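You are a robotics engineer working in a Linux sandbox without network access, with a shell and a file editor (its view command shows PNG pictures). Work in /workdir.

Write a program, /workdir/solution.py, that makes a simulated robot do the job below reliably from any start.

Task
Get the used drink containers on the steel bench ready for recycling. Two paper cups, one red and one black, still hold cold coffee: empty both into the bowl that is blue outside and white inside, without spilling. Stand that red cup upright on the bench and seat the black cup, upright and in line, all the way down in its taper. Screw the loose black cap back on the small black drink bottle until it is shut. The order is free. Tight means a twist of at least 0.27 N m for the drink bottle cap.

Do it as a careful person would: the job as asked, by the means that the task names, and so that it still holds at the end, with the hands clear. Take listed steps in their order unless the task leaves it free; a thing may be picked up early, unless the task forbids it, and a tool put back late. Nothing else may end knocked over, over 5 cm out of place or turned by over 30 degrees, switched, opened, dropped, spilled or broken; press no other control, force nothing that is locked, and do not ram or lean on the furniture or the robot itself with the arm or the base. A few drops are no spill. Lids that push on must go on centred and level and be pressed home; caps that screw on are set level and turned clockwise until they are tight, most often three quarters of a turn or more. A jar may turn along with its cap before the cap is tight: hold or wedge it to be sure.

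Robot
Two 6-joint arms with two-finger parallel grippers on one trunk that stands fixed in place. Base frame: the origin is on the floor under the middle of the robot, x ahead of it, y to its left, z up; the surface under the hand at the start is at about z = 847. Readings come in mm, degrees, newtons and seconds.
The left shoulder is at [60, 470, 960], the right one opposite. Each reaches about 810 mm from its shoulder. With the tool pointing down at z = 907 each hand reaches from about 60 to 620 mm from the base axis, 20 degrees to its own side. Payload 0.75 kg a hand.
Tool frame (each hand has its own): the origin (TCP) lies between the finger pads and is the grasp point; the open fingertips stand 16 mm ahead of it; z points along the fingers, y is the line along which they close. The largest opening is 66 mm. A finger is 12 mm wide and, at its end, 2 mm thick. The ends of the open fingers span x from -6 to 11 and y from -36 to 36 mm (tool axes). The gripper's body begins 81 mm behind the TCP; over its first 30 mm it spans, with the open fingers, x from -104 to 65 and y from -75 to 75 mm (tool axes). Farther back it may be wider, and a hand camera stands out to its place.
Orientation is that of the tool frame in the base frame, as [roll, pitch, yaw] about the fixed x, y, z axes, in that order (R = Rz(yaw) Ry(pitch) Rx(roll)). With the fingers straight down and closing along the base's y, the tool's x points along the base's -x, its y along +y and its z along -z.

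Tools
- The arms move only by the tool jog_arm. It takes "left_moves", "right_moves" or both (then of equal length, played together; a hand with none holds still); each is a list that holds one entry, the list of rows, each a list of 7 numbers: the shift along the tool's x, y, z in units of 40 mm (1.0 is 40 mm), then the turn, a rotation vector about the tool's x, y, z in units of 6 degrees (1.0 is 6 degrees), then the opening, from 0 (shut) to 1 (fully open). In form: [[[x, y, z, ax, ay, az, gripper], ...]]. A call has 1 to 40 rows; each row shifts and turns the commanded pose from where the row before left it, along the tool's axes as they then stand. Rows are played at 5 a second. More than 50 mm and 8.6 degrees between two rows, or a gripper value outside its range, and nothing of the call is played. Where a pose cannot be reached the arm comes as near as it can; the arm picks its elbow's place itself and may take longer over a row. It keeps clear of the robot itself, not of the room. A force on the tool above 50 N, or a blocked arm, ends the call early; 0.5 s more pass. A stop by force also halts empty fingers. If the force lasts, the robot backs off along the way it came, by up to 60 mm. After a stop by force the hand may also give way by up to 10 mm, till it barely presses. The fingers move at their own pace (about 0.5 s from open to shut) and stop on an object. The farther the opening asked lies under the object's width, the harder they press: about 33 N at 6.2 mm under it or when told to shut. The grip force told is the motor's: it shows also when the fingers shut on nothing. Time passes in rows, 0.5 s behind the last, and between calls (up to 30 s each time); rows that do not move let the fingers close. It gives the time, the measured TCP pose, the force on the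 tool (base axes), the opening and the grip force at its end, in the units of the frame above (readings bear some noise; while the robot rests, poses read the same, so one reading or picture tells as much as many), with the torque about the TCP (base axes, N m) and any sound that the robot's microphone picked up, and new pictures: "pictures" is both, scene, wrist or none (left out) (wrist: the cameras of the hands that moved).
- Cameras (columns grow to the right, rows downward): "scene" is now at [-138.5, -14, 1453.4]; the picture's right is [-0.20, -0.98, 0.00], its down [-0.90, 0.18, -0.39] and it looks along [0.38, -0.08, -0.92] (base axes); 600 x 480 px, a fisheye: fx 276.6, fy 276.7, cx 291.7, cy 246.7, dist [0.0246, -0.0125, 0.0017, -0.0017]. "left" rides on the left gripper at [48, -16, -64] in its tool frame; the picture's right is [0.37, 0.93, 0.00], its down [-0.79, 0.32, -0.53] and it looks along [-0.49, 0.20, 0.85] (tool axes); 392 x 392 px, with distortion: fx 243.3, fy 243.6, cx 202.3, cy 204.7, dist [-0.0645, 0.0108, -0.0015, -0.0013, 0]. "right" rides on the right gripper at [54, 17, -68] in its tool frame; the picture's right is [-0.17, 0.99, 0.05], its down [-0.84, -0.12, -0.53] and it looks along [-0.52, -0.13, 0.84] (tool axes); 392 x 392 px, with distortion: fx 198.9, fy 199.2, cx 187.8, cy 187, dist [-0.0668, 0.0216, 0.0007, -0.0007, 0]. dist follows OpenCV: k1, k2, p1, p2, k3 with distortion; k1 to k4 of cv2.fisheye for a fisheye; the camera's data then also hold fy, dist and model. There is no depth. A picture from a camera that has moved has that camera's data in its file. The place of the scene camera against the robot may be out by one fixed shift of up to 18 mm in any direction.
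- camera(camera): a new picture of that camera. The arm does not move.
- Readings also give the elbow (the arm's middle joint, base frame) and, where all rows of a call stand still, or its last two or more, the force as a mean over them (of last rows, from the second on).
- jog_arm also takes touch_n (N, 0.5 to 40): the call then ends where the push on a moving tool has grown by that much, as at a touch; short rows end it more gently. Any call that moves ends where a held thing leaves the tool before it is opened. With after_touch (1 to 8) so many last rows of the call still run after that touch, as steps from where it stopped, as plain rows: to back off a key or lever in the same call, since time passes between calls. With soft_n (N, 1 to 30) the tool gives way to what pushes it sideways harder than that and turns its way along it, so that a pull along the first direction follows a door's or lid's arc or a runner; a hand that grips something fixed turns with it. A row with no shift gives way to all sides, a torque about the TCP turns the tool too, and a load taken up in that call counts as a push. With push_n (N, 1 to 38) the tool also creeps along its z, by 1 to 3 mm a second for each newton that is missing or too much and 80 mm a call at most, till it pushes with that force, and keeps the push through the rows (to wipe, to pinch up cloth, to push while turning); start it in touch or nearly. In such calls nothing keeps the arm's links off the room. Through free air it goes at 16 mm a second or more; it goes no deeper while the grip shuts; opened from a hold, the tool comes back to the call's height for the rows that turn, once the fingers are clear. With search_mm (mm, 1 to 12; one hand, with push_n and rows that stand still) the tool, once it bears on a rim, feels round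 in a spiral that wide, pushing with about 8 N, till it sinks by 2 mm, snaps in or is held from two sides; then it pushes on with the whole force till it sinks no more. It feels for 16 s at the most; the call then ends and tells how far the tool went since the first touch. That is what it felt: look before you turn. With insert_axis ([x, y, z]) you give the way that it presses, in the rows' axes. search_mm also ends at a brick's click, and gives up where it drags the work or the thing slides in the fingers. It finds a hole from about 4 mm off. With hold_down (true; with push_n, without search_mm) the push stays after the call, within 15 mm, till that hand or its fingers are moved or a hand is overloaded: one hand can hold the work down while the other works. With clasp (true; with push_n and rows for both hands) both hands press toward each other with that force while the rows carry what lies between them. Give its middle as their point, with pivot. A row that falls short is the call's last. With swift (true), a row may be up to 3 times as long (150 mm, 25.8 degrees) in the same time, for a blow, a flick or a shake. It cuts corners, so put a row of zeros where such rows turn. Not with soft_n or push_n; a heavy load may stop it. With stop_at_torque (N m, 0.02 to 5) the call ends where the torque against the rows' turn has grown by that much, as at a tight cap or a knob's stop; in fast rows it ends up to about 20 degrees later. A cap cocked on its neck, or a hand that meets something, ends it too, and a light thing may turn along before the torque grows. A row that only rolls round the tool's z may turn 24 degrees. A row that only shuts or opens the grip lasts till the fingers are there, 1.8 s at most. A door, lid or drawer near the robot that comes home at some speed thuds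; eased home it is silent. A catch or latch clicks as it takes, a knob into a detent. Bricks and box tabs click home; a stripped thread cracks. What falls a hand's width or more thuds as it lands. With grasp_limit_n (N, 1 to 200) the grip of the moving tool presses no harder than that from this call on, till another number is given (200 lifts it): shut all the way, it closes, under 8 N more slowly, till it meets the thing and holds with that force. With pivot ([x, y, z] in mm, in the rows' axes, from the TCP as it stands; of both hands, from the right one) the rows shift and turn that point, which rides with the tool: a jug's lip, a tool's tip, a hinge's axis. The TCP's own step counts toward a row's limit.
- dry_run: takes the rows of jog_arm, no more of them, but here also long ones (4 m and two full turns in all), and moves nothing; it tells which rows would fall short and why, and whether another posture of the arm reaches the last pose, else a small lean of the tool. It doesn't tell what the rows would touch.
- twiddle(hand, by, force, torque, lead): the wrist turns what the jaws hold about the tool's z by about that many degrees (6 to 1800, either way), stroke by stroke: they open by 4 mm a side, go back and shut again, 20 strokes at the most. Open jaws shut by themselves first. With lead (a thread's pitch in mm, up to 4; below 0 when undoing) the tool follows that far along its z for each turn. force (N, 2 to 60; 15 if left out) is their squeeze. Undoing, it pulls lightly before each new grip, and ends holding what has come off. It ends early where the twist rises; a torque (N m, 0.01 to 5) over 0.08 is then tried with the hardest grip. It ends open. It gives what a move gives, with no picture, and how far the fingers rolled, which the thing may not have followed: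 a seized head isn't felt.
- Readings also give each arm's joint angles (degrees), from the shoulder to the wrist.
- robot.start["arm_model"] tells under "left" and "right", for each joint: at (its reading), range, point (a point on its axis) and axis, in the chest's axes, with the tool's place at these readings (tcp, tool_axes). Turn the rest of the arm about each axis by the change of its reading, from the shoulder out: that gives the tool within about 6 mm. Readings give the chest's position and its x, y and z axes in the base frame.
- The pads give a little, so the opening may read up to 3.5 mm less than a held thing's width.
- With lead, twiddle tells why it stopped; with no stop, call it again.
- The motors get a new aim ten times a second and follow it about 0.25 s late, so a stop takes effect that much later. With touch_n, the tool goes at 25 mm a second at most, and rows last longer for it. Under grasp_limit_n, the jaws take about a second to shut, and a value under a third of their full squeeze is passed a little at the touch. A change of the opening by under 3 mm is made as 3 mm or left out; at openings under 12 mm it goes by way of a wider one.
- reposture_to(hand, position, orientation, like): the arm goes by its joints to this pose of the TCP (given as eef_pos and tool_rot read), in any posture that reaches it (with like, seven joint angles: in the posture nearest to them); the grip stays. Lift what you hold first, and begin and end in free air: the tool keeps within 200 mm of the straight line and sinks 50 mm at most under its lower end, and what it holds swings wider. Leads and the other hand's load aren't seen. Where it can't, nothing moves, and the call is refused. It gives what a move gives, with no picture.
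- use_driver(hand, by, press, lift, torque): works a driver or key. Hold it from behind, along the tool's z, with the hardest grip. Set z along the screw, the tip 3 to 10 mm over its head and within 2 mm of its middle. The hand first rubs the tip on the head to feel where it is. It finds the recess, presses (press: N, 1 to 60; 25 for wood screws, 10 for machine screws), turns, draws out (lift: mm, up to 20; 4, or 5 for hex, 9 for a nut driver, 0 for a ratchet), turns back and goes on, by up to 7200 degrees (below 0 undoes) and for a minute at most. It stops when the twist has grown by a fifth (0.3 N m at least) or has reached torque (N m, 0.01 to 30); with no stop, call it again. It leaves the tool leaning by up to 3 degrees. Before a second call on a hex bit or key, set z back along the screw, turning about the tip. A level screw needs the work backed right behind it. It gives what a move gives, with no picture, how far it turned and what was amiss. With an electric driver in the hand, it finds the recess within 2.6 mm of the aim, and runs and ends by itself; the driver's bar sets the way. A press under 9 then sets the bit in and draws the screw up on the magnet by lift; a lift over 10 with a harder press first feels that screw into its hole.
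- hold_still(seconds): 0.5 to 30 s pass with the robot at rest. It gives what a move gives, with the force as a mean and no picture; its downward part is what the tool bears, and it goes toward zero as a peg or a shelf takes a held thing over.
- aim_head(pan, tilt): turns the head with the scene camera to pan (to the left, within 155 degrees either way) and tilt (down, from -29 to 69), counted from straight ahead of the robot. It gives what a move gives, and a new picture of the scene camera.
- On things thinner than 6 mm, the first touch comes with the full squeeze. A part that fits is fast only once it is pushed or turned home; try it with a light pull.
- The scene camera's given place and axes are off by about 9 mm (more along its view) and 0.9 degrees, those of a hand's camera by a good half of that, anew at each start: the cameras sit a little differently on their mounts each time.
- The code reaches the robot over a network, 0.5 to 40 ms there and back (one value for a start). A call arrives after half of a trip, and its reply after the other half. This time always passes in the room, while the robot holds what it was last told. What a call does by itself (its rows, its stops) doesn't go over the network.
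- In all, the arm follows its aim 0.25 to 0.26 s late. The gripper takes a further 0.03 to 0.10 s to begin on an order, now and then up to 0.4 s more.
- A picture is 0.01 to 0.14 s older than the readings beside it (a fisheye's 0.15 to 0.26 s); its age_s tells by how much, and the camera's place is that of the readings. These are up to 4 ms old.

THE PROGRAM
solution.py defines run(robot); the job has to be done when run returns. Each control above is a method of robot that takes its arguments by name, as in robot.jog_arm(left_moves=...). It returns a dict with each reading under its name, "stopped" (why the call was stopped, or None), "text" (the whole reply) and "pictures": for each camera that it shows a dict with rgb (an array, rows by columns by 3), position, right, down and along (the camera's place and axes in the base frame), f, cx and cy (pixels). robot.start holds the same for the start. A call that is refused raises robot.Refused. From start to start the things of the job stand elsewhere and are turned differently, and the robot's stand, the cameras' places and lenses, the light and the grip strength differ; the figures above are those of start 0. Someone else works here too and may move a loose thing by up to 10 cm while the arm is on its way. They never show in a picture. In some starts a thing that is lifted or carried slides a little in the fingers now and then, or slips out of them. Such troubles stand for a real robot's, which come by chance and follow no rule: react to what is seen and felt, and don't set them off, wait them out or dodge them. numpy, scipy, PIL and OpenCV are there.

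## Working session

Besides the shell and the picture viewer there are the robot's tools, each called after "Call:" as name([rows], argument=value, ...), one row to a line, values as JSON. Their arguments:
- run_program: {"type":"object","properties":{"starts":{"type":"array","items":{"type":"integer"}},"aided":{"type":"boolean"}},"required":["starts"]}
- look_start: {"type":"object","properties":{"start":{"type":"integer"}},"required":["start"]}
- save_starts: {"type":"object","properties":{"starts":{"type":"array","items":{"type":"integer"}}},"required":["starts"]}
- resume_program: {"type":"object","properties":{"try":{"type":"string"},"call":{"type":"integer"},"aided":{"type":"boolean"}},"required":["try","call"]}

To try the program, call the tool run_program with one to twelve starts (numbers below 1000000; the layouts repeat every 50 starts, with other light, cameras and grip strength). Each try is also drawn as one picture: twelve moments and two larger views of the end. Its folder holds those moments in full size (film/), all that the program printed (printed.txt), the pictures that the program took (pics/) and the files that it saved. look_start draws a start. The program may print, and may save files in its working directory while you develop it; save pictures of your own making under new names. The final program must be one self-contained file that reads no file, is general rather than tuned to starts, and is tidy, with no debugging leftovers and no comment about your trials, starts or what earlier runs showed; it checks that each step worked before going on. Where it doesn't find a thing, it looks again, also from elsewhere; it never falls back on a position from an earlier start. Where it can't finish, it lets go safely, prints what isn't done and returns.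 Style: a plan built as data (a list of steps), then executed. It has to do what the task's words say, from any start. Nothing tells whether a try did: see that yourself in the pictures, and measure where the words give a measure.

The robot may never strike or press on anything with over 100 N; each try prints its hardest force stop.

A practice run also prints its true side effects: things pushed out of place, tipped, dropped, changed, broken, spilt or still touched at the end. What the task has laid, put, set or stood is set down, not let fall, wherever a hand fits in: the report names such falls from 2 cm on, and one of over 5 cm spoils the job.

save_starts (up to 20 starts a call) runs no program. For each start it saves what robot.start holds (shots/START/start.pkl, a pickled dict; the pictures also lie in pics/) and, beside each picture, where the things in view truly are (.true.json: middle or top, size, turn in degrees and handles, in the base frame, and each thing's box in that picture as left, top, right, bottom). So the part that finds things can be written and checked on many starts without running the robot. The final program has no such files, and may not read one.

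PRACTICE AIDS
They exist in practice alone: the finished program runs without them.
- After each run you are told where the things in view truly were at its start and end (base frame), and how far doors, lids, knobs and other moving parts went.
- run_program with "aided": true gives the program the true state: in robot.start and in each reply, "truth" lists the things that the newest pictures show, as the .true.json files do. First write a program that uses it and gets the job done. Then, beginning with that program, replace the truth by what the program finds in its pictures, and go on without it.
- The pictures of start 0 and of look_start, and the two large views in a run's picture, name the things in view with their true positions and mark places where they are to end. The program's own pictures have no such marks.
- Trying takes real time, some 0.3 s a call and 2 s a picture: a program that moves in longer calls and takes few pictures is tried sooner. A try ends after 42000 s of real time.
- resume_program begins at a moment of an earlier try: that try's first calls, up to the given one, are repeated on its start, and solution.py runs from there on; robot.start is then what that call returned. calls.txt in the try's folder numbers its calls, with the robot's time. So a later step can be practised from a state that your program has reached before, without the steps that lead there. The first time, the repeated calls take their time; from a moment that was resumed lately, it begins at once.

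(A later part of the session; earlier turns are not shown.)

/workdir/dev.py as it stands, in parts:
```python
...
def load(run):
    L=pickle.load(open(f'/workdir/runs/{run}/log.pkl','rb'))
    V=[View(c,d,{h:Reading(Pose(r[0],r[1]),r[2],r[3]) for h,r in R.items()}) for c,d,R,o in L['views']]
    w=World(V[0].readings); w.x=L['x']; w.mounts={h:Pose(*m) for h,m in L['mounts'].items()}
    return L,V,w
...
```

Call:
run_program(starts=[110,35,118,114,109,111,164,253,274,286], aided=true)

```text
start 110: the program ran to its end; ended at 61 s after 39 calls; force stops 0; side effects: litter bottle broken; litter bottle is still touched; picture: runs/052_start110/film.png
truly, at the start (base frame, mm): used paper cup middle [308.0, -139.0, 872.0], turned -11.0 degrees; used bowl middle [556.0, -20.0, 876.0], turned -110.0 degrees; steel bench top top [658.0, 370.0, 842.0], turned -94.0 degrees; used paper cup middle [415.0, -19.0, 872.0], turned -2.0 degrees; empty drink bottle middle [588.0, -178.0, 923.0], turned -98.0 degrees; drink bottle cap middle [383.0, -207.0, 848.0], turned -60.0 degrees
truly, at the end (base frame, mm): used paper cup middle [308.0, -139.0, 872.0], turned -11.0 degrees; used bowl middle [556.0, -20.0, 876.0], turned -110.0 degrees; steel bench top top [658.0, 370.0, 842.0], turned -94.0 degrees; used paper cup middle [415.0, -19.0, 872.0], turned -2.0 degrees; empty drink bottle middle [588.0, -178.0, 924.0], turned -84.0 degrees; dish rack middle [792.0, -204.0, 901.0], turned -107.0 degrees; drink bottle cap middle [383.0, -207.0, 848.0], turned -60.0 degrees; used teaspoon middle [670.0, 270.0, 850.0], turned -97.0 degrees
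   return self.play(rows, **options)
           ~~~~~~~~~^^^^^^^^^^^^^^^^^
  File "solution.py", line 988, in play
    reply = self.rig.call("jog_arm", **{f"{self.hand}_moves": [rows[begin:begin + 40]]}, **options)
  File "solution.py", line 1988, in _c
    if 'crack' in r['text'] or r['clock'] > 900: raise SystemError
                                                 ^^^^^^^^^^^^^^^^^
SystemError

start 35: the program ran to its end; ended at 272 s after 179 calls; force stops 0; side effects: none; picture: runs/052_start35/film.png
truly, at the start (base frame, mm): used paper cup middle [284.0, 48.0, 877.0], turned -81.0 degrees; used bowl middle [442.0, -62.0, 882.0], turned -67.0 degrees; steel bench top top [620.0, 395.0, 848.0], turned -92.0 degrees; used paper cup middle [376.0, 280.0, 877.0], turned 179.0 degrees; empty drink bottle middle [568.0, -153.0, 929.0], turned -87.0 degrees; drink bottle cap middle [356.0, -178.0, 854.0], turned -127.0 degrees; used fork middle [520.0, 327.0, 859.0], turned -115.0 degrees
truly, at the end (base frame, mm): used paper cup middle [284.0, 48.0, 877.0], turned -81.0 degrees; used bowl middle [442.0, -62.0, 882.0], turned -67.0 degrees; steel bench top top [620.0, 395.0, 848.0], turned -92.0 degrees; used paper cup middle [376.0, 280.0, 877.0], turned 179.0 degrees; empty drink bottle middle [572.0, -153.0, 929.0], turned -98.0 degrees; used fork middle [520.0, 327.0, 859.0], turned -115.0 degrees; drink bottle cap middle [572.0, -153.0, 1007.0], turned -82.0 degrees
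truly, parts that move: steel bench drawer slides from 0 (shut) to 605 (open) mm: 0 at the start, 0 to 0 on the way, 0 at the end; dryer start button slides from 0 (shut) to 4 (open) mm: -0 at the start, -0 to -0 on the way, -0 at the end
All steps are done.

start 118: the program ran to its end; ended at 62 s after 35 calls; force stops 0; side effects: litter bottle broken; litter bottle is still touched; picture: runs/052_start118/film.png
truly, at the start (base frame, mm): used paper cup middle [327.0, 75.0, 877.0], turned -76.0 degrees; used bowl middle [560.0, 55.0, 882.0], turned -176.0 degrees; steel bench top top [642.0, 428.0, 848.0], turned -88.0 degrees; used paper cup middle [323.0, 185.0, 877.0], turned 168.0 degrees; empty drink bottle middle [479.0, -195.0, 929.0], turned 18.0 degrees; drink bottle cap middle [415.0, -181.0, 854.0], turned -64.0 degrees
truly, at the end (base frame, mm): used paper cup middle [327.0, 75.0, 877.0], turned -76.0 degrees; used bowl middle [560.0, 55.0, 882.0], turned -176.0 degrees; steel bench top top [642.0, 428.0, 848.0], turned -88.0 degrees; used paper cup middle [323.0, 185.0, 877.0], turned 168.0 degrees; empty drink bottle middle [480.0, -194.0, 929.0], turned 17.0 degrees; drink bottle cap middle [415.0, -181.0, 854.0], turned -64.0 degrees; dish rack middle [813.0, -121.0, 907.0], turned -103.0 degrees; used fork middle [538.0, 332.0, 859.0], turned -82.0 degrees
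* 2, **options)
    ~~~~~~~~~^^^^^^^^^^^^^^^^^^^^^^^^^^^^^^^^^^^^^^^^^^^^^
  File "solution.py", line 988, in play
    reply = self.rig.call("jog_arm", **{f"{self.hand}_moves": [rows[begin:begin + 40]]}, **options)
  File "solution.py", line 1988, in _c
    if 'crack' in r['text'] or r['clock'] > 900: raise SystemError
                                                 ^^^^^^^^^^^^^^^^^
SystemError

start 114: the program ran to its end; ended at 135 s after 93 calls; force stops 0; side effects: litter bottle broken; litter bottle/cap is still touched; picture: runs/052_start114/film.png
truly, at the start (base frame, mm): used paper cup middle [450.0, -87.0, 880.0], turned 111.0 degrees; used bowl middle [611.0, -13.0, 885.0], turned -10.0 degrees; steel bench top top [744.0, 341.0, 851.0], turned -97.0 degrees; used paper cup middle [415.0, 154.0, 880.0], turned -51.0 degrees; empty drink bottle middle [523.0, -200.0, 932.0], turned -61.0 degrees; drink bottle cap middle [446.0, -212.0, 857.0], turned -43.0 degrees
truly, at the end (base frame, mm): used paper cup middle [450.0, -87.0, 880.0], turned 111.0 degrees; used bowl middle [611.0, -13.0, 885.0], turned -10.0 degrees; steel bench top top [744.0, 341.0, 851.0], turned -97.0 degrees; used paper cup middle [415.0, 154.0, 880.0], turned -51.0 degrees; empty drink bottle middle [376.0, -119.0, 932.0], turned -34.0 degrees; drink bottle cap middle [380.0, -122.0, 1042.0], turned 78.0 degrees; used fork middle [603.0, 180.0, 861.0], turned -129.0 degrees
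* 2, **options)
    ~~~~~~~~~^^^^^^^^^^^^^^^^^^^^^^^^^^^^^^^^^^^^^^^^^^^^^
  File "solution.py", line 988, in play
    reply = self.rig.call("jog_arm", **{f"{self.hand}_moves": [rows[begin:begin + 40]]}, **options)
  File "solution.py", line 1988, in _c
    if 'crack' in r['text'] or r['clock'] > 900: raise SystemError
                                                 ^^^^^^^^^^^^^^^^^
SystemError

start 109: the program ran to its end; ended at 41 s after 25 calls; force stops 0; side effects: none; picture: runs/052_start109/film.png
truly, at the start (base frame, mm): used paper cup middle [437.0, 59.0, 889.0], turned 104.0 degrees; used bowl middle [661.0, 136.0, 894.0], turned 160.0 degrees; steel bench top top [721.0, 501.0, 860.0], turned -87.0 degrees; used paper cup middle [426.0, 167.0, 889.0], turned -59.0 degrees; empty drink bottle middle [723.0, -173.0, 941.0], turned -76.0 degrees; drink bottle cap middle [515.0, -112.0, 866.0], turned -36.0 degrees
truly, at the end (base frame, mm): used paper cup middle [437.0, 59.0, 889.0], turned 104.0 degrees; used bowl middle [661.0, 136.0, 894.0], turned 160.0 degrees; steel bench top top [721.0, 501.0, 860.0], turned -87.0 degrees; used paper cup middle [426.0, 167.0, 889.0], turned -59.0 degrees; empty drink bottle middle [723.0, -173.0, 941.0], turned -76.0 degrees
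Trying to set the cap on the bottle: the things can't be brought within reach
Trying to set the cap on the bottle: the things can't be brought within reach
Trying to set the cap on the bottle: the things can't be brought within reach
Trying to set the cap on the bottle: the things can't be brought within reach
Trying to set the cap on the bottle: the things can't be brought within reach
Trying to set the cap on the bottle: the things can't be brought within reach
Not done: set the cap on the bottle; tighten the cap

start 111: the program ran to its end; ended at 279 s after 201 calls; force stops 0; side effects: none; picture: runs/052_start111/film.png
truly, at the start (base frame, mm): used paper cup middle [515.0, 90.0, 882.0], turned 68.0 degrees; used bowl middle [535.0, 267.0, 887.0], turned 169.0 degrees; steel bench top top [617.0, 669.0, 853.0], turned -85.0 degrees; used paper cup middle [369.0, 197.0, 882.0], turned 166.0 degrees; empty drink bottle middle [542.0, -8.0, 934.0], turned 54.0 degrees; drink bottle cap middle [434.0, 49.0, 859.0], turned -137.0 degrees
truly, at the end (base frame, mm): used paper cup middle [515.0, 90.0, 882.0], turned 68.0 degrees; used bowl middle [535.0, 267.0, 887.0], turned 169.0 degrees; steel bench top top [617.0, 669.0, 853.0], turned -85.0 degrees; used paper cup middle [369.0, 197.0, 882.0], turned 166.0 degrees; empty drink bottle middle [544.0, -12.0, 934.0], turned -45.0 degrees; used fork middle [523.0, 469.0, 864.0], turned -83.0 degrees; used teaspoon middle [615.0, 498.0, 860.0], turned -80.0 degrees
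All steps are done.

start 164: the program ran to its end; ended at 274 s after 200 calls; force stops 0; side effects: none; picture: runs/052_start164/film.png
truly, at the start (base frame, mm): used paper cup middle [450.0, -87.0, 880.0], turned 111.0 degrees; used bowl middle [611.0, -13.0, 885.0], turned -10.0 degrees; steel bench top top [744.0, 341.0, 851.0], turned -97.0 degrees; used paper cup middle [415.0, 154.0, 880.0], turned -51.0 degrees; empty drink bottle middle [523.0, -200.0, 932.0], turned -61.0 degrees; drink bottle cap middle [446.0, -212.0, 857.0], turned -43.0 degrees
truly, at the end (base frame, mm): used paper cup middle [450.0, -87.0, 880.0], turned 111.0 degrees; used bowl middle [611.0, -13.0, 885.0], turned -10.0 degrees; steel bench top top [744.0, 341.0, 851.0], turned -97.0 degrees; used paper cup middle [415.0, 154.0, 880.0], turned -51.0 degrees; empty drink bottle middle [527.0, -180.0, 932.0], turned -23.0 degrees; drink bottle cap middle [527.0, -180.0, 1010.0], turned 87.0 degrees
All steps are done.

start 253: the program ran to its end; ended at 286 s after 200 calls; force stops 0; side effects: none; picture: runs/052_start253/film.png
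truly, at the start (base frame, mm): used paper cup middle [364.0, -37.0, 888.0], turned 166.0 degrees; used bowl middle [501.0, 147.0, 893.0], turned -172.0 degrees; steel bench top top [598.0, 476.0, 859.0], turned -87.0 degrees; used paper cup middle [309.0, 114.0, 888.0], turned -91.0 degrees; empty drink bottle middle [435.0, -44.0, 940.0], turned 174.0 degrees; drink bottle cap middle [377.0, -128.0, 865.0], turned -78.0 degrees; used fork middle [448.0, 394.0, 870.0], turned -68.0 degrees
truly, at the end (base frame, mm): used paper cup middle [364.0, -37.0, 888.0], turned 166.0 degrees; used bowl middle [501.0, 147.0, 893.0], turned -172.0 degrees; steel bench top top [598.0, 476.0, 859.0], turned -87.0 degrees; used paper cup middle [309.0, 114.0, 888.0], turned -91.0 degrees; empty drink bottle middle [326.0, -93.0, 940.0], turned 100.0 degrees; used fork middle [448.0, 394.0, 870.0], turned -68.0 degrees; used teaspoon middle [549.0, 413.0, 866.0], turned -85.0 degrees; drink bottle cap middle [326.0, -93.0, 1018.0], turned -53.0 degrees
All steps are done.

start 274: the program ran to its end; ended at 159 s after 97 calls; force stops 0; side effects: litter bottle broken; litter bottle is still touched; litter bottle/cap is still touched; picture: runs/052_start274/film.png
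truly, at the start (base frame, mm): used paper cup middle [373.0, -75.0, 870.0], turned 68.0 degrees; used bowl middle [544.0, 92.0, 875.0], turned 148.0 degrees; steel bench top top [692.0, 407.0, 841.0], turned -97.0 degrees; used paper cup middle [372.0, 67.0, 870.0], turned -97.0 degrees; empty drink bottle middle [498.0, -272.0, 922.0], turned -86.0 degrees; drink bottle cap middle [373.0, -156.0, 847.0], turned -145.0 degrees
truly, at the end (base frame, mm): used paper cup middle [373.0, -74.0, 870.0], turned 68.0 degrees; used bowl middle [544.0, 92.0, 875.0], turned 148.0 degrees; steel bench top top [692.0, 407.0, 841.0], turned -97.0 degrees; used paper cup middle [372.0, 67.0, 870.0], turned -97.0 degrees; empty drink bottle middle [451.0, -150.0, 922.0], turned 50.0 degrees; drink bottle cap middle [449.0, -152.0, 1026.0], turned 100.0 degrees; dish rack middle [828.0, -183.0, 907.0], turned -97.0 degrees
truly, parts that move: dryer start button slides from 0 (shut) to 4 (open) mm: -0 at the start, -0 to -0 on the way, -0 at the end
   return self.play(rows, **options)
           ~~~~~~~~~^^^^^^^^^^^^^^^^^
  File "solution.py", line 988, in play
    reply = self.rig.call("jog_arm", **{f"{self.hand}_moves": [rows[begin:begin + 40]]}, **options)
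  File "solution.py", line 1988, in _c
    if 'crack' in r['text'] or r['clock'] > 900: raise SystemError
                                                 ^^^^^^^^^^^^^^^^^
SystemError

start 286: the program ran to its end; ended at 297 s after 193 calls; force stops 0; side effects: none; picture: runs/052_start286/film.png
truly, at the start (base frame, mm): used paper cup middle [266.0, -55.0, 872.0], turned -69.0 degrees; used bowl middle [517.0, -148.0, 877.0], turned 3.0 degrees; steel bench top top [636.0, 400.0, 843.0], turned -94.0 degrees; used paper cup middle [358.0, 171.0, 872.0], turned 53.0 degrees; empty drink bottle middle [540.0, -352.0, 924.0], turned -137.0 degrees; drink bottle cap middle [363.0, -168.0, 849.0], turned -146.0 degrees
truly, at the end (base frame, mm): used paper cup middle [266.0, -55.0, 872.0], turned -69.0 degrees; used bowl middle [517.0, -148.0, 877.0], turned 3.0 degrees; steel bench top top [636.0, 400.0, 843.0], turned -94.0 degrees; used paper cup middle [358.0, 171.0, 872.0], turned 53.0 degrees; empty drink bottle middle [549.0, -348.0, 924.0], turned -160.0 degrees; drink bottle cap middle [549.0, -348.0, 1002.0], turned -178.0 degrees
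truly, parts that move: dryer start button slides from 0 (shut) to 4 (open) mm: -0 at the start, -0 to -0 on the way, -0 at the end
All steps are done.
```

```bash
cd /workdir; python3 - <<'EOF'
import glob,pickle
for r in sorted(glob.glob('runs/052_*')):
    L=pickle.load(open(r+'/log.pkl','rb')); o=[]; t=0
    for c,a,x in L['calls']:
        if 'clock' not in x: continue
        h='left' if 'left_moves' in a else 'right'
        if a.get('grasp_limit_n')==5: o.append(f"{h[0]}{a[h+'_moves'][0][0][6]*66:.1f}>{x[h+'_finger_gap']}/{x[h+'_finger_force']}({x['clock']-t:.1f}s)"+('CRACK' if 'crack' in x['text'] else ''))
        t=x['clock']
    print(r[14:],*o)
EOF
grep -E "shift|STEP" runs/052_start109/out.txt | head -4; grep -E "shift" runs/045_start109/out.txt
```

```text
109
110 r44.6>46.2/8.2(3.2s)
111 l44.6>46.3/3.1(2.1s) r44.6>47.5/4.5(2.3s) r44.6>44.6/0.1(1.3s) r41.5>43.0/2.5(1.4s) l44.6>46.1/4.7(2.6s)
114 r44.6>45.3/2.9(3.3s) l44.6>44.6/0.1(2.8s)CRACK
118 r44.6>44.5/0.7(3.1s)CRACK
164 r44.6>47.0/5.6(1.9s) l44.6>46.7/6.3(2.1s) l44.6>48.1/4.0(1.3s) r44.6>47.8/4.3(1.9s)
253 r44.6>46.8/5.3(2.1s) l44.6>46.6/5.3(1.9s) l44.6>48.6/6.4(1.6s)
274 r44.6>45.6/3.6(2.4s) l44.6>44.9/6.8(1.9s)
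286 r44.6>46.9/5.4(2.6s) l44.6>46.5/3.9(2.2s) r44.6>48.2/5.0(2.1s)
35 r44.6>44.6/8.3(2.1s) l44.6>46.7/3.6(2.3s) r44.6>45.5/5.4(2.6s)
STEP 0 find the things
STEP 19 set the cap on the bottle
 shift inf 0 0
STEP 20 set the cap on the bottle
 shift 0.22 red cup None [451.8  68.4 855.0]
 shift 0.10 black cup None [438.8 178.7 857.3]
 shift 7.64 bottle right [400.0 175.0 857.7]
 shift 3.56 cap right [450.0 100.0 859.1]
 shift 3.00 bottle right [ 675.0 -175.0  859.2]
```

```bash
cd /workdir && ls && diff -r src src_050
```

```text
abort_tail.py
ba.py
bgrips.py
build.py
dev.py
devtail.py
ed.py
exp_moves.py
exp_nest.py
exp_soft.py
exp_tail.py
explib.py
fing.py
fing0.py
fing1.py
geo.py
grips.py
inhand.py
mont.py
moved.py
pics
pushes.py
regrips.py
relyaw.py
runs
scrape.py
shots
show.sh
shp.py
shp2.py
shp3.py
shp4.py
shp5.py
slides.py
solution.py
src
src_030
src_034
src_043
src_046
src_050
start0
summ.py
t_bottle.py
t_coffee.py
t_dry.py
t_inhand.py
t_inhand2.py
t_inhand3.py
t_mouth_all.py
t_mouth_all2.py
t_rack.py
t_rack2.py
t_rack3.py
t_reach.py
t_scene.py
t_stack.py
t_standoff.py
t_u.py
t_upper.py
t_world.py
tilt.py
tmp
twists.py
views.py
diff -r src/f_skills.py src_050/f_skills.py
32,33c32,33
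< SQUEEZE = {"red cup": 5, "black cup": 5, "bottle": 5, "cap": 18}
< CLOSING_GAPS = {"red cup": [0], "black cup": [0], "bottle": [44.6, 41.5], "cap": [0]}
---
> SQUEEZE = {"red cup": 5, "black cup": 5, "bottle": 7, "cap": 18}
> NARROWEST = {"red cup": 0.0, "black cup": 0.0, "bottle": 41.5, "cap": 0.0}
94,101d93
< def squeeze(arm, name):
<     """Close the fingers on a thing; on the brittle bottle in stages, which bound the first touch."""
<     for gap in CLOSING_GAPS[name]:
<         arm.set_gap(gap, grasp_limit_n=SQUEEZE[name])
<         if arm.reading.squeeze > 2.2:
<             break
< 
< 
114c106
<             squeeze(arm, name)
---
>             arm.set_gap(NARROWEST[name], grasp_limit_n=SQUEEZE[name])
diff -r src/h_bottle.py src_050/h_bottle.py
140c140
<             squeeze(holder, "bottle")
---
>             holder.set_gap(NARROWEST["bottle"])
178,180c178
<         holder.set_gap(LOOSE_HOLD)
<         if stroke:
<             squeeze(holder, "bottle")
---
>         holder.set_gap(NARROWEST["bottle"] if stroke else LOOSE_HOLD, grasp_limit_n=SQUEEZE["bottle"])
```

```bash
cd /workdir && cat src_050/f_skills.py && cat src_050/h_bottle.py
```

```text
# ---------------------------------------------------------------- taking and setting down

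def grip_at(height, pitch, point):
    """A thing's pose in the frame of a pitched tool, with its axis at that height passing through a tool point."""
    R = tool_axes(0, pitch).T
    return Pose(np.array(point, float) - R @ Z * height, R)


def holding(grip, place, heading):
    """The tool pose that holds a thing upright with its foot at a place."""
    ahead = unit(np.cross(Y, grip.axis))
    R = turn(Z * heading) @ np.array([ahead, np.cross(grip.axis, ahead), grip.axis])
    return Pose(place - R @ grip.p, R)


def backed_off(pose, distance):
    return pose.shifted(-distance * pose.axis)


def headings(hand, place, spread=60):
    return heading_of(place - shoulder(hand)) + np.linspace(-spread, spread, 13)


CUP_GRIPS = [grip_at(44, pitch, (0, 0, -3)) for pitch in (35, 45)]
STEADYING_GRIP = grip_at(88, 7, (3, 0, 2))
SCREWING_GRIP = grip_at(2.5, 90, (1, 0, FINGERTIP))
GRIPS = {"red cup": CUP_GRIPS, "black cup": CUP_GRIPS,
         "bottle": [STEADYING_GRIP] + [grip_at(100, pitch, (3, 0, 2)) for pitch in (20, 35)],
         "cap": [SCREWING_GRIP] + [grip_at(height, pitch, (2, 0, 14.5)) for height, pitch in ((6.5, 65), (8, 45))]}
SQUEEZE = {"red cup": 5, "black cup": 5, "bottle": 7, "cap": 18}
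NARROWEST = {"red cup": 0.0, "black cup": 0.0, "bottle": 41.5, "cap": 0.0}
STAND_OFF, HOVER, LIFT = 150.0, 75.0, 12.0
WORTH_A_MOVE = 1.5


def ways_to(planner, grip, place):
    """The cost of each heading at which a hand might get to a thing at a place, and away again."""
    spread = 130 if grip.axis[2] < -0.95 else 60
    return [(planner.cost(*(backed_off(holding(grip, place, heading), d) for d in (0, HOVER))), heading)
            for heading in headings(planner.hand, place, spread)]


def reach_cost(world, hand, name, grip, place=None):
    return cheapest(ways_to(Planner(world, hand, [name]), grip, world.place(name) if place is None else place))[0]


def best_taking(world, hand, name, grip, onward=None):
    """The cost and the heading for taking a thing, such that it can be carried on to a tool pose."""
    place, laden = world.place(name), Planner(world, hand, [name], (name, grip))

    def carried_on(cost, heading):
        stuck = onward and laden.route(holding(grip, place + Z * LIFT, heading), onward) is None
        return np.inf if stuck else cost, heading

    return cheapest_refined(ways_to(Planner(world, hand, [name]), grip, place), carried_on)


def best_reached(arm, options, pose_for):
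    """The cost and the choice of the cheapest option to whose pose an arm has a free way."""
    planner = Planner(arm.world, arm.hand)
    return cheapest_refined(options, lambda cost, choice: (
        np.inf if planner.route(arm.pose, pose_for(choice)) is None else cost, choice))


def approach(rig, hand, name, grip, heading):
    """Bring the open fingers round a thing in stages, looking before each; gives up if it isn't where it was."""
    world, arm, place = rig.world, rig.arms[hand], rig.world.place(name)

    def stage(back):
        return backed_off(holding(grip, world.place(name), heading), back)

    with contextlib.suppress(Trouble):
        if Planner(world, hand).cost(stage(STAND_OFF)) < np.inf:
            arm.travel(stage(STAND_OFF))
            rig.look(hand)
    if not world.stands_at(name, place):
        return False
    hover, seen = stage(HOVER), False
    arm.travel(hover)
    for back in (HOVER / 2, 0, 0):
        world.loosen(name, 1.5)
        seen = rig.look(hand).get(name, seen)
        if not (seen and world.stands_at(name, place)):
            arm.slide(hover, pace=GENTLE)
            arm.engaged = None
            return False
        arm.engaged = name
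        arm.move_to(stage(back))
    return True


def close_on(rig, hand, name, grip, onward=None):
    """Grip a standing thing; gives its pose in the tool frame."""
    world, arm, shape = rig.world, rig.arms[hand], rig.world.shapes[name]
    if arm.engaged:
        raise Trouble(f"the {hand} hand isn't free")
    arm.set_gap(2 * shape.radius + 18)
    for _ in range(3):
        cost, heading = best_taking(world, hand, name, grip, onward)
        if cost == np.inf:
            raise Trouble(f"the {hand} hand can't get at the {name}")
        if approach(rig, hand, name, grip, heading):
            seen = arm.pose.inverse() @ upright(world.place(name))
            arm.set_gap(NARROWEST[name], grasp_limit_n=SQUEEZE[name])
            if abs(arm.reading.gap / shape.radius - 1.75) > 0.4:
                raise Trouble(f"the fingers missed the {name}")
            return seen.shifted(-Y * seen(shape.middle))
        rig.look("scene")
        if name not in world.standing:
            break
    raise Trouble(f"the {hand} hand doesn't see the {name} where it should be")


def take(rig, hand, name, grip, onward=None):
    arm = rig.arms[hand]
    rig.world.held[hand] = name, close_on(rig, hand, name, grip, onward)
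    rig.world.forget(name)
    arm.slide(arm.pose.shifted(Z * LIFT))
    return check_grip(rig, hand)


def check_grip(rig, hand, around=True):
    """Look at what a hand holds, and past it if asked; gives the thing's pose in the tool frame."""
    world, view = rig.world, rig.picture(hand)
    name, grip = world.held[hand]
    world.held[hand] = name, world.sight_in_hand(view, name, grip) or grip
    if around:
        rig.study(view)
    return world.held[hand][1]


def lower_to_touch(arm, pose, most, lag=4.5):
    """Sink from a pose by so much at most; tells whether something held the arm back by lag before that."""
    for depth in np.arange(4, most + 1, 3):
        arm.slide(pose.shifted(-Z * depth))
        trace("touch", depth, pose.p[2] - arm.pose.p[2])  # DEV
        if pose.p[2] - arm.pose.p[2] < depth - lag:
            arm.slide(arm.pose.shifted(-Z * 1.5))
            return True
    return False


def let_go(rig, hand, back=HOVER):
    """Open the fingers, a little higher up if their tips are caught, and back away."""
    arm = rig.arms[hand]
    wide, arm.engaged = min(2 * rig.world.shapes[arm.engaged].radius + 18, FULL_GAP), None
    rig.world.held.pop(hand, None)
    arm.set_gap(wide)
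    for _ in range(3):
        if arm.reading.gap < wide - 6:
            arm.set_gap(arm.reading.gap - 3)
            arm.slide(arm.pose.shifted(Z * 8))
            arm.set_gap(wide)
    while back > 25 and Planner(rig.world, hand).joints([backed_off(arm.pose, back)]) is None:
        back -= 10
    arm.slide(backed_off(arm.pose, back), pace=GENTLE)


def setting_grip(world, hand):
    """The grip to go by in setting a thing down: it lets the thing lean if the hand would else meet the bench."""
    name, grip = world.held[hand]
    body = hand_balls(hand, FULL_GAP)[FINGER_BALLS:]
    far_edge = grip.p + unit(np.cross(Y, grip.axis)) * world.shapes[name].radii[0]
    while ((body[:, :3] - grip.p) @ grip.axis - body[:, 3]).min() < 11:
        grip = grip.turned(turn(-Y), far_edge)
    return grip


def set_down(rig, hand, spot):
    world, arm = rig.world, rig.arms[hand]
    name, grip = world.held[hand][0], setting_grip(world, hand)
    hovering = functools.partial(holding, grip, spot + Z * (LIFT + 6))
    rig.look("scene")
    cost, heading = best_reached(arm, ways_to(Planner(world, hand), grip, spot), hovering)
    if cost == np.inf or not world.has_room(name, spot, 8):
        raise Trouble(f"the {name} can't be carried to its place")
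    arm.travel(hovering(heading))
    check_grip(rig, hand)
    rig.look("scene")
    grip = setting_grip(world, hand)
    above = holding(grip, flat(spot) + Z * (world.bench + 5), heading)
    if Planner(world, hand).cost(above) == np.inf or not world.has_room(name, spot, 8):
        raise Trouble(f"there is no room to set down the {name}")
    arm.move_to(above)
    lower_to_touch(arm, above, 10)
    world.put(name, (arm.pose @ grip).p, 4.0)
    let_go(rig, hand)
    if not rig.look(hand).get(name):
        raise Trouble(f"the {name} isn't standing where it was set down")


def put_away(rig, hand, cost_at=lambda spot: 0.0):
    """Set what a hand holds down near by, where that is easy and cost_at is small."""
    world, planner = rig.world, Planner(rig.world, hand)
    name, grip = world.held[hand][0], setting_grip(world, hand)

    def judged(_, cost, ways, spot):
        carrying, _ = best_reached(rig.arms[hand], ways, functools.partial(holding, grip, spot + Z * (LIFT + 6)))
        return cost + carrying + min(cost_at(spot), 20), spot

    spots = [(np.linalg.norm(spot - world.place(name)) / 800, ways_to(planner, grip, spot), spot)
             for spot in rig.free_spots(name, world)]
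    cost, spot = cheapest_refined([(cost + cheapest(ways)[0], cost, ways, spot) for cost, ways, spot in spots], judged)
    trace("put", name, cost, spot)  # DEV
    if cost == np.inf:
        raise Trouble(f"there is no place to set down the {name}")
    set_down(rig, hand, spot)


@dataclass
class Shift:
    """Where a thing is to stand, and how it gets there if it has to be moved."""
    name: str
    spot: np.ndarray
    hand: str = None
    grip: Pose = None
    onward: Pose = None


def plan_shift(rig, world, name, cost_at, hindrance=lambda spot: 0.0):
    """The cost and the shift that have a thing stand where cost_at and hindrance are small.

    hindrance takes longer to work out, and is least with the thing gone: at the spot None.
    """
    place, least = world.place(name), hindrance(None)
    hindrance_at = functools.cache(lambda *spot: hindrance(np.array(spot)) - least)

    def judged(cost, shift):
        if shift.hand and hindrance_at(*shift.spot) < np.inf:
            cost += (best_taking(world, shift.hand, name, shift.grip, shift.onward)[0]
                     - reach_cost(world, shift.hand, name, shift.grip)) / 2
        return cost + hindrance_at(*shift.spot), shift

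    staying = cheapest_refined([(cost_at(place) + least, Shift(name, place))], judged)
    if staying[0] <= least + WORTH_A_MOVE:
        return staying
    spots = [(cost_at(spot) + least + WORTH_A_MOVE + np.linalg.norm(spot - place) / 800, spot)
             for spot in rig.free_spots(name, world)]
    options = []
    for hand, grip in itertools.product(HANDS, GRIPS[name]):
        taking, planner = reach_cost(world, hand, name, grip), Planner(world, hand, [name])
        for cost, spot in spots:
            if cost + taking / 2 < staying[0]:
                ways = ways_to(planner, grip, spot)
                for putting, heading in (cheapest(ways[:6]), cheapest(ways[6:])):
                    shift = Shift(name, spot, hand, grip, holding(grip, spot + Z * (LIFT + 6), heading))
                    options.append((cost + (taking + putting) / 2, shift))
    return cheapest([staying, cheapest_refined([option for option in options if option[0] < staying[0]], judged)])


def carry_out(rig, cost, shift):
    trace("shift", cost, *([shift.name, shift.hand, shift.spot] if shift else [0, 0]))  # DEV
    if cost == np.inf:
        raise Trouble("the things can't be brought within reach")
    if shift.hand:
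        take(rig, shift.hand, shift.name, shift.grip, shift.onward)
        set_down(rig, shift.hand, shift.spot)
        rig.park(shift.hand)


# ---------------------------------------------------------------- the bottle

WRIST_END = 155.0
OVER_MOUTH = 22.0
THREAD_PITCH = 2.8
CAP_AXIS = X * 2.5
BEARING_DOWN = 15.0
LOOSE_HOLD = 56.0
FIRM_TWIST, ENOUGH_TWIST = 0.42, 0.33
NEAR_ENOUGH = 150.0


def over_neck(hand, grip, bottle, height, beyond=0.0):
    """The upright tool pose with the cap's lower edge this high over the bottle's foot, and so far beyond it."""
    R = tool_axes(heading_of(bottle - shoulder(hand)), 90)
    return Pose(bottle + Z * height + CAP.middle - R @ (grip(CAP.middle) + X * beyond), R)


def capping_cost(world, hand, bottle):
    """The cost for a hand to turn the cap on a bottle at this place, while the other steadies it."""
    poses = [over_neck(hand, SCREWING_GRIP, bottle, BOTTLE.height + height) for height in (-10, OVER_MOUTH)]
    planner = Planner(world, hand, ["bottle"])
    turning = planner.cost(*poses)
    if turning == np.inf or planner.joints([over_neck(hand, SCREWING_GRIP, bottle, BOTTLE.height, 30)]) is None:
        return np.inf
    return turning + cheapest(ways_to(Planner(world, OTHER[hand], ["bottle", "cap"]), STEADYING_GRIP, bottle))[0]


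@dataclass
class Capping:
    """The hand that turns the cap, and where bottle and cap are to stand before that."""
    hand: str
    bottle: Shift
    cap: Shift

    def costs(self, world):
        costs = [capping_cost(world, self.hand, self.bottle.spot)]
        for shift in (self.bottle, self.cap):
            costs.append(0 if world.has_room(shift.name, shift.spot) else np.inf)
            if shift.hand:
                costs += [reach_cost(world, shift.hand, shift.name, shift.grip, place) for place in (None, shift.spot)]
            world = world.imagined({shift.name: shift.spot})
        return costs + [reach_cost(world, self.hand, "cap", SCREWING_GRIP)]


def plan_cap_shift(rig, world, hand):
    return plan_shift(rig, world, "cap", functools.partial(reach_cost, world, hand, "cap", SCREWING_GRIP))


def plan_capping(rig, world):
    def cap_shift(hand, bottle):
        return plan_cap_shift(rig, world.imagined({"bottle": bottle}), hand)

    def bottle_shift(hand, hindrance):
        return plan_shift(rig, world, "bottle", functools.partial(capping_cost, world, hand), hindrance)

    def plan(_, hand):
        cost, bottle = bottle_shift(hand, lambda spot: cap_shift(hand, spot)[0])
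        return cost, bottle and Capping(hand, bottle, cap_shift(hand, bottle.spot)[1])

    rough = [(cap_shift(hand, None)[0] + bottle_shift(hand, lambda spot: 0.0)[0], hand) for hand in HANDS]
    return cheapest_refined(rough, plan)


def meet_at_bottle(rig, hand, grip):
    """Bring one hand over the neck, and grip the bottle with the other."""
    world, holder = rig.world, rig.arms[OTHER[hand]]
    place = world.place("bottle")
    rig.arms[hand].travel(over_neck(hand, grip, place, BOTTLE.height + OVER_MOUTH))
    held = close_on(rig, holder.hand, "bottle", STEADYING_GRIP)
    world.put("bottle", (holder.pose @ held)(BOTTLE.middle), 2.0)
    if np.linalg.norm(world.place("bottle") - place) > 15:
        rig.arms[hand].travel(over_neck(hand, grip, world.place("bottle"), BOTTLE.height + OVER_MOUTH))


def aim_at_mouth(rig, hand):
    """Look at the bottle's mouth past the cap; gives the tool pose with the cap right over it."""
    world, arm = rig.world, rig.arms[hand]
    grip = check_grip(rig, hand, around=False)
    if angle_between(grip.axis, -Z) > 12:
        raise Trouble("the cap sits askew in the fingers")
    places = []
    for beyond in (30, 24, 36, 20, 16, 12):
        lookout = over_neck(hand, grip, world.place("bottle"), BOTTLE.height + 12, beyond)
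        if Planner(world, hand).joints([lookout], LOWEST - 6) is None:
            continue
        arm.slide(lookout, pace=GENTLE)
        place = world.sight_mouth(rig.picture(hand), world.place("bottle"))
        if place is None:
            continue
        for earlier in places:
            if np.linalg.norm(place - earlier) < 2.5:
                return over_neck(hand, grip, (place + earlier) / 2, BOTTLE.height + 7)
        places.append(place)
    raise Trouble("the bottle's mouth can't be seen")


def start_cap(rig):
    """Set the cap level on the neck, and turn it until the thread has drawn it in."""
    world = rig.world
    rig.locate("bottle", "cap")
    cost, capping = plan_capping(rig, world)
    carry_out(rig, cost, capping and capping.bottle)
    hand = capping.hand
    rig.locate("bottle", "cap")
    carry_out(rig, *plan_cap_shift(rig, world, hand))
    meet_at_bottle(rig, hand, take(rig, hand, "cap", SCREWING_GRIP))
    trace("step", "seating", hand)  # DEV
    seat_cap(rig, hand)


def seat_cap(rig, hand):
    """Lower the cap over the lip, a little aside each time that it rests on it, and give it a first turn.

    The open bottle cracks easily, so it gets room between the other hand's fingers while the cap turns.
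    """
    world, arm, holder = rig.world, rig.arms[hand], rig.arms[OTHER[hand]]

    def sunk():
        return world.bench + BOTTLE.height - (arm.pose @ grip).p[2]

    for aside in (0 * X, 0 * X, -X, Y, X, -Y):
        over = aim_at_mouth(rig, hand).shifted(aside)
        grip = world.held[hand][1]
        arm.move_to(over, within=0.9)
        trace("over", rig)  # DEV
        lower_to_touch(arm, over, 22, lag=6)
        trace("edge", (arm.pose @ grip).p[2] - world.bench, rig)  # DEV
        if sunk() > 2:
            holder.set_gap(LOOSE_HOLD)
            jammed = arm.roll(WRIST_END - arm.wound, grip(CAP.middle), THREAD_PITCH, stop_at_torque=0.15)
            trace("turned", sunk(), rig)  # DEV
            if not jammed and 2 < sunk() < 14:
                del world.held[hand]
                world.put("bottle", (arm.pose @ grip).p, 2.0)
                world.shapes["bottle"] = CAPPED_BOTTLE
                return
            holder.set_gap(NARROWEST["bottle"])
            arm.roll(-20 - arm.wound, grip(CAP.middle), -THREAD_PITCH)
        arm.slide(arm.pose.shifted(Z * (sunk() + 12)))
    raise Trouble("the cap doesn't find the bottle's thread")


def return_to_cap(rig):
    """Steady the bottle, and bring open fingers round the cap that is on it; gives their hand."""
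    world = rig.world
    rig.locate("bottle")
    cost, shift, hand = cheapest(
        (*plan_shift(rig, world, "bottle", functools.partial(capping_cost, world, hand)), hand) for hand in HANDS)
    carry_out(rig, cost, shift)
    arm = rig.arms[hand]
    arm.set_gap(2 * CAP.radius + 18)
    meet_at_bottle(rig, hand, SCREWING_GRIP)
    arm.engaged = "cap"
    arm.move_to(over_neck(hand, SCREWING_GRIP, world.place("bottle"), SEATED_CAP))
    return hand


def twist_home(arm):
    """Turn on in small steps; tells whether the cap got tight."""
    gap, twists = arm.reading.gap, []
    while len(twists) < 22 and max(twists, default=0) < FIRM_TWIST and arm.reading.gap > gap - 1.3:
        arm.roll(2, CAP_AXIS)
        twists.append(arm.reading.twist)
        trace("twist", arm.wound, arm.reading.twist, arm.reading.gap, arm.rig)  # DEV
    return max(twists, default=0) >= FIRM_TWIST or sum(twist > ENOUGH_TWIST for twist in twists) >= 3


def tighten_cap(rig):
    """Turn the cap, with the bottle pushed onto the bench, until the wrist reads well over what counts as tight."""
    hand = next((hand for hand in HANDS if rig.arms[hand].engaged == "cap"), None) or return_to_cap(rig)
    arm, holder = rig.arms[hand], rig.arms[OTHER[hand]]
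    centre = flat(rig.world.place("bottle")) + Z * (arm.pose.p[2] - 1)
    for stroke in range(3):
        arm.set_gap(2 * CAP.radius + 14)
        holder.set_gap(NARROWEST["bottle"] if stroke else LOOSE_HOLD, grasp_limit_n=SQUEEZE["bottle"])
        arm.roll(-WRIST_END - arm.wound, np.zeros(3))
        plumb = swing(arm.pose.axis, -Z) @ arm.pose.R
        arm.move_to(Pose(centre - plumb @ CAP_AXIS, plumb))
        arm.set_gap(0, grasp_limit_n=30)
        trace("regrip", rig)  # DEV
        if abs(arm.reading.gap - 2 * CAP.radius) > 3.5:
            raise Trouble("the fingers missed the cap")
        arm.bear_down(BEARING_DOWN)
        tight = arm.roll(2 * WRIST_END - 35, CAP_AXIS, THREAD_PITCH, step=7, stop_at_torque=0.09)
        trace("stroke", arm.wound, arm.reading.twist, rig)  # DEV
        if tight:
            holder.set_gap(0, grasp_limit_n=22)
            arm.bear_down(BEARING_DOWN)
            tight = twist_home(arm)
        arm.bear_down(1.5)
        if tight:
            let_go(rig, hand, back=35)
            let_go(rig, holder.hand)
            return
    raise Trouble("the cap doesn't get tight")


def return_bottle(rig):
    """Bring the bottle back if it had to be moved far."""
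    def strayed(spot):
        return np.linalg.norm(flat(spot - rig.homes["bottle"])) / NEAR_ENOUGH

    for hand in HANDS:
        rig.park(hand)
    if strayed(rig.world.place("bottle")) > 1:
        rig.locate("bottle")
        carry_out(rig, *plan_shift(rig, rig.world, "bottle", lambda spot: strayed(spot) + 5 * (strayed(spot) > 0.9)))
```

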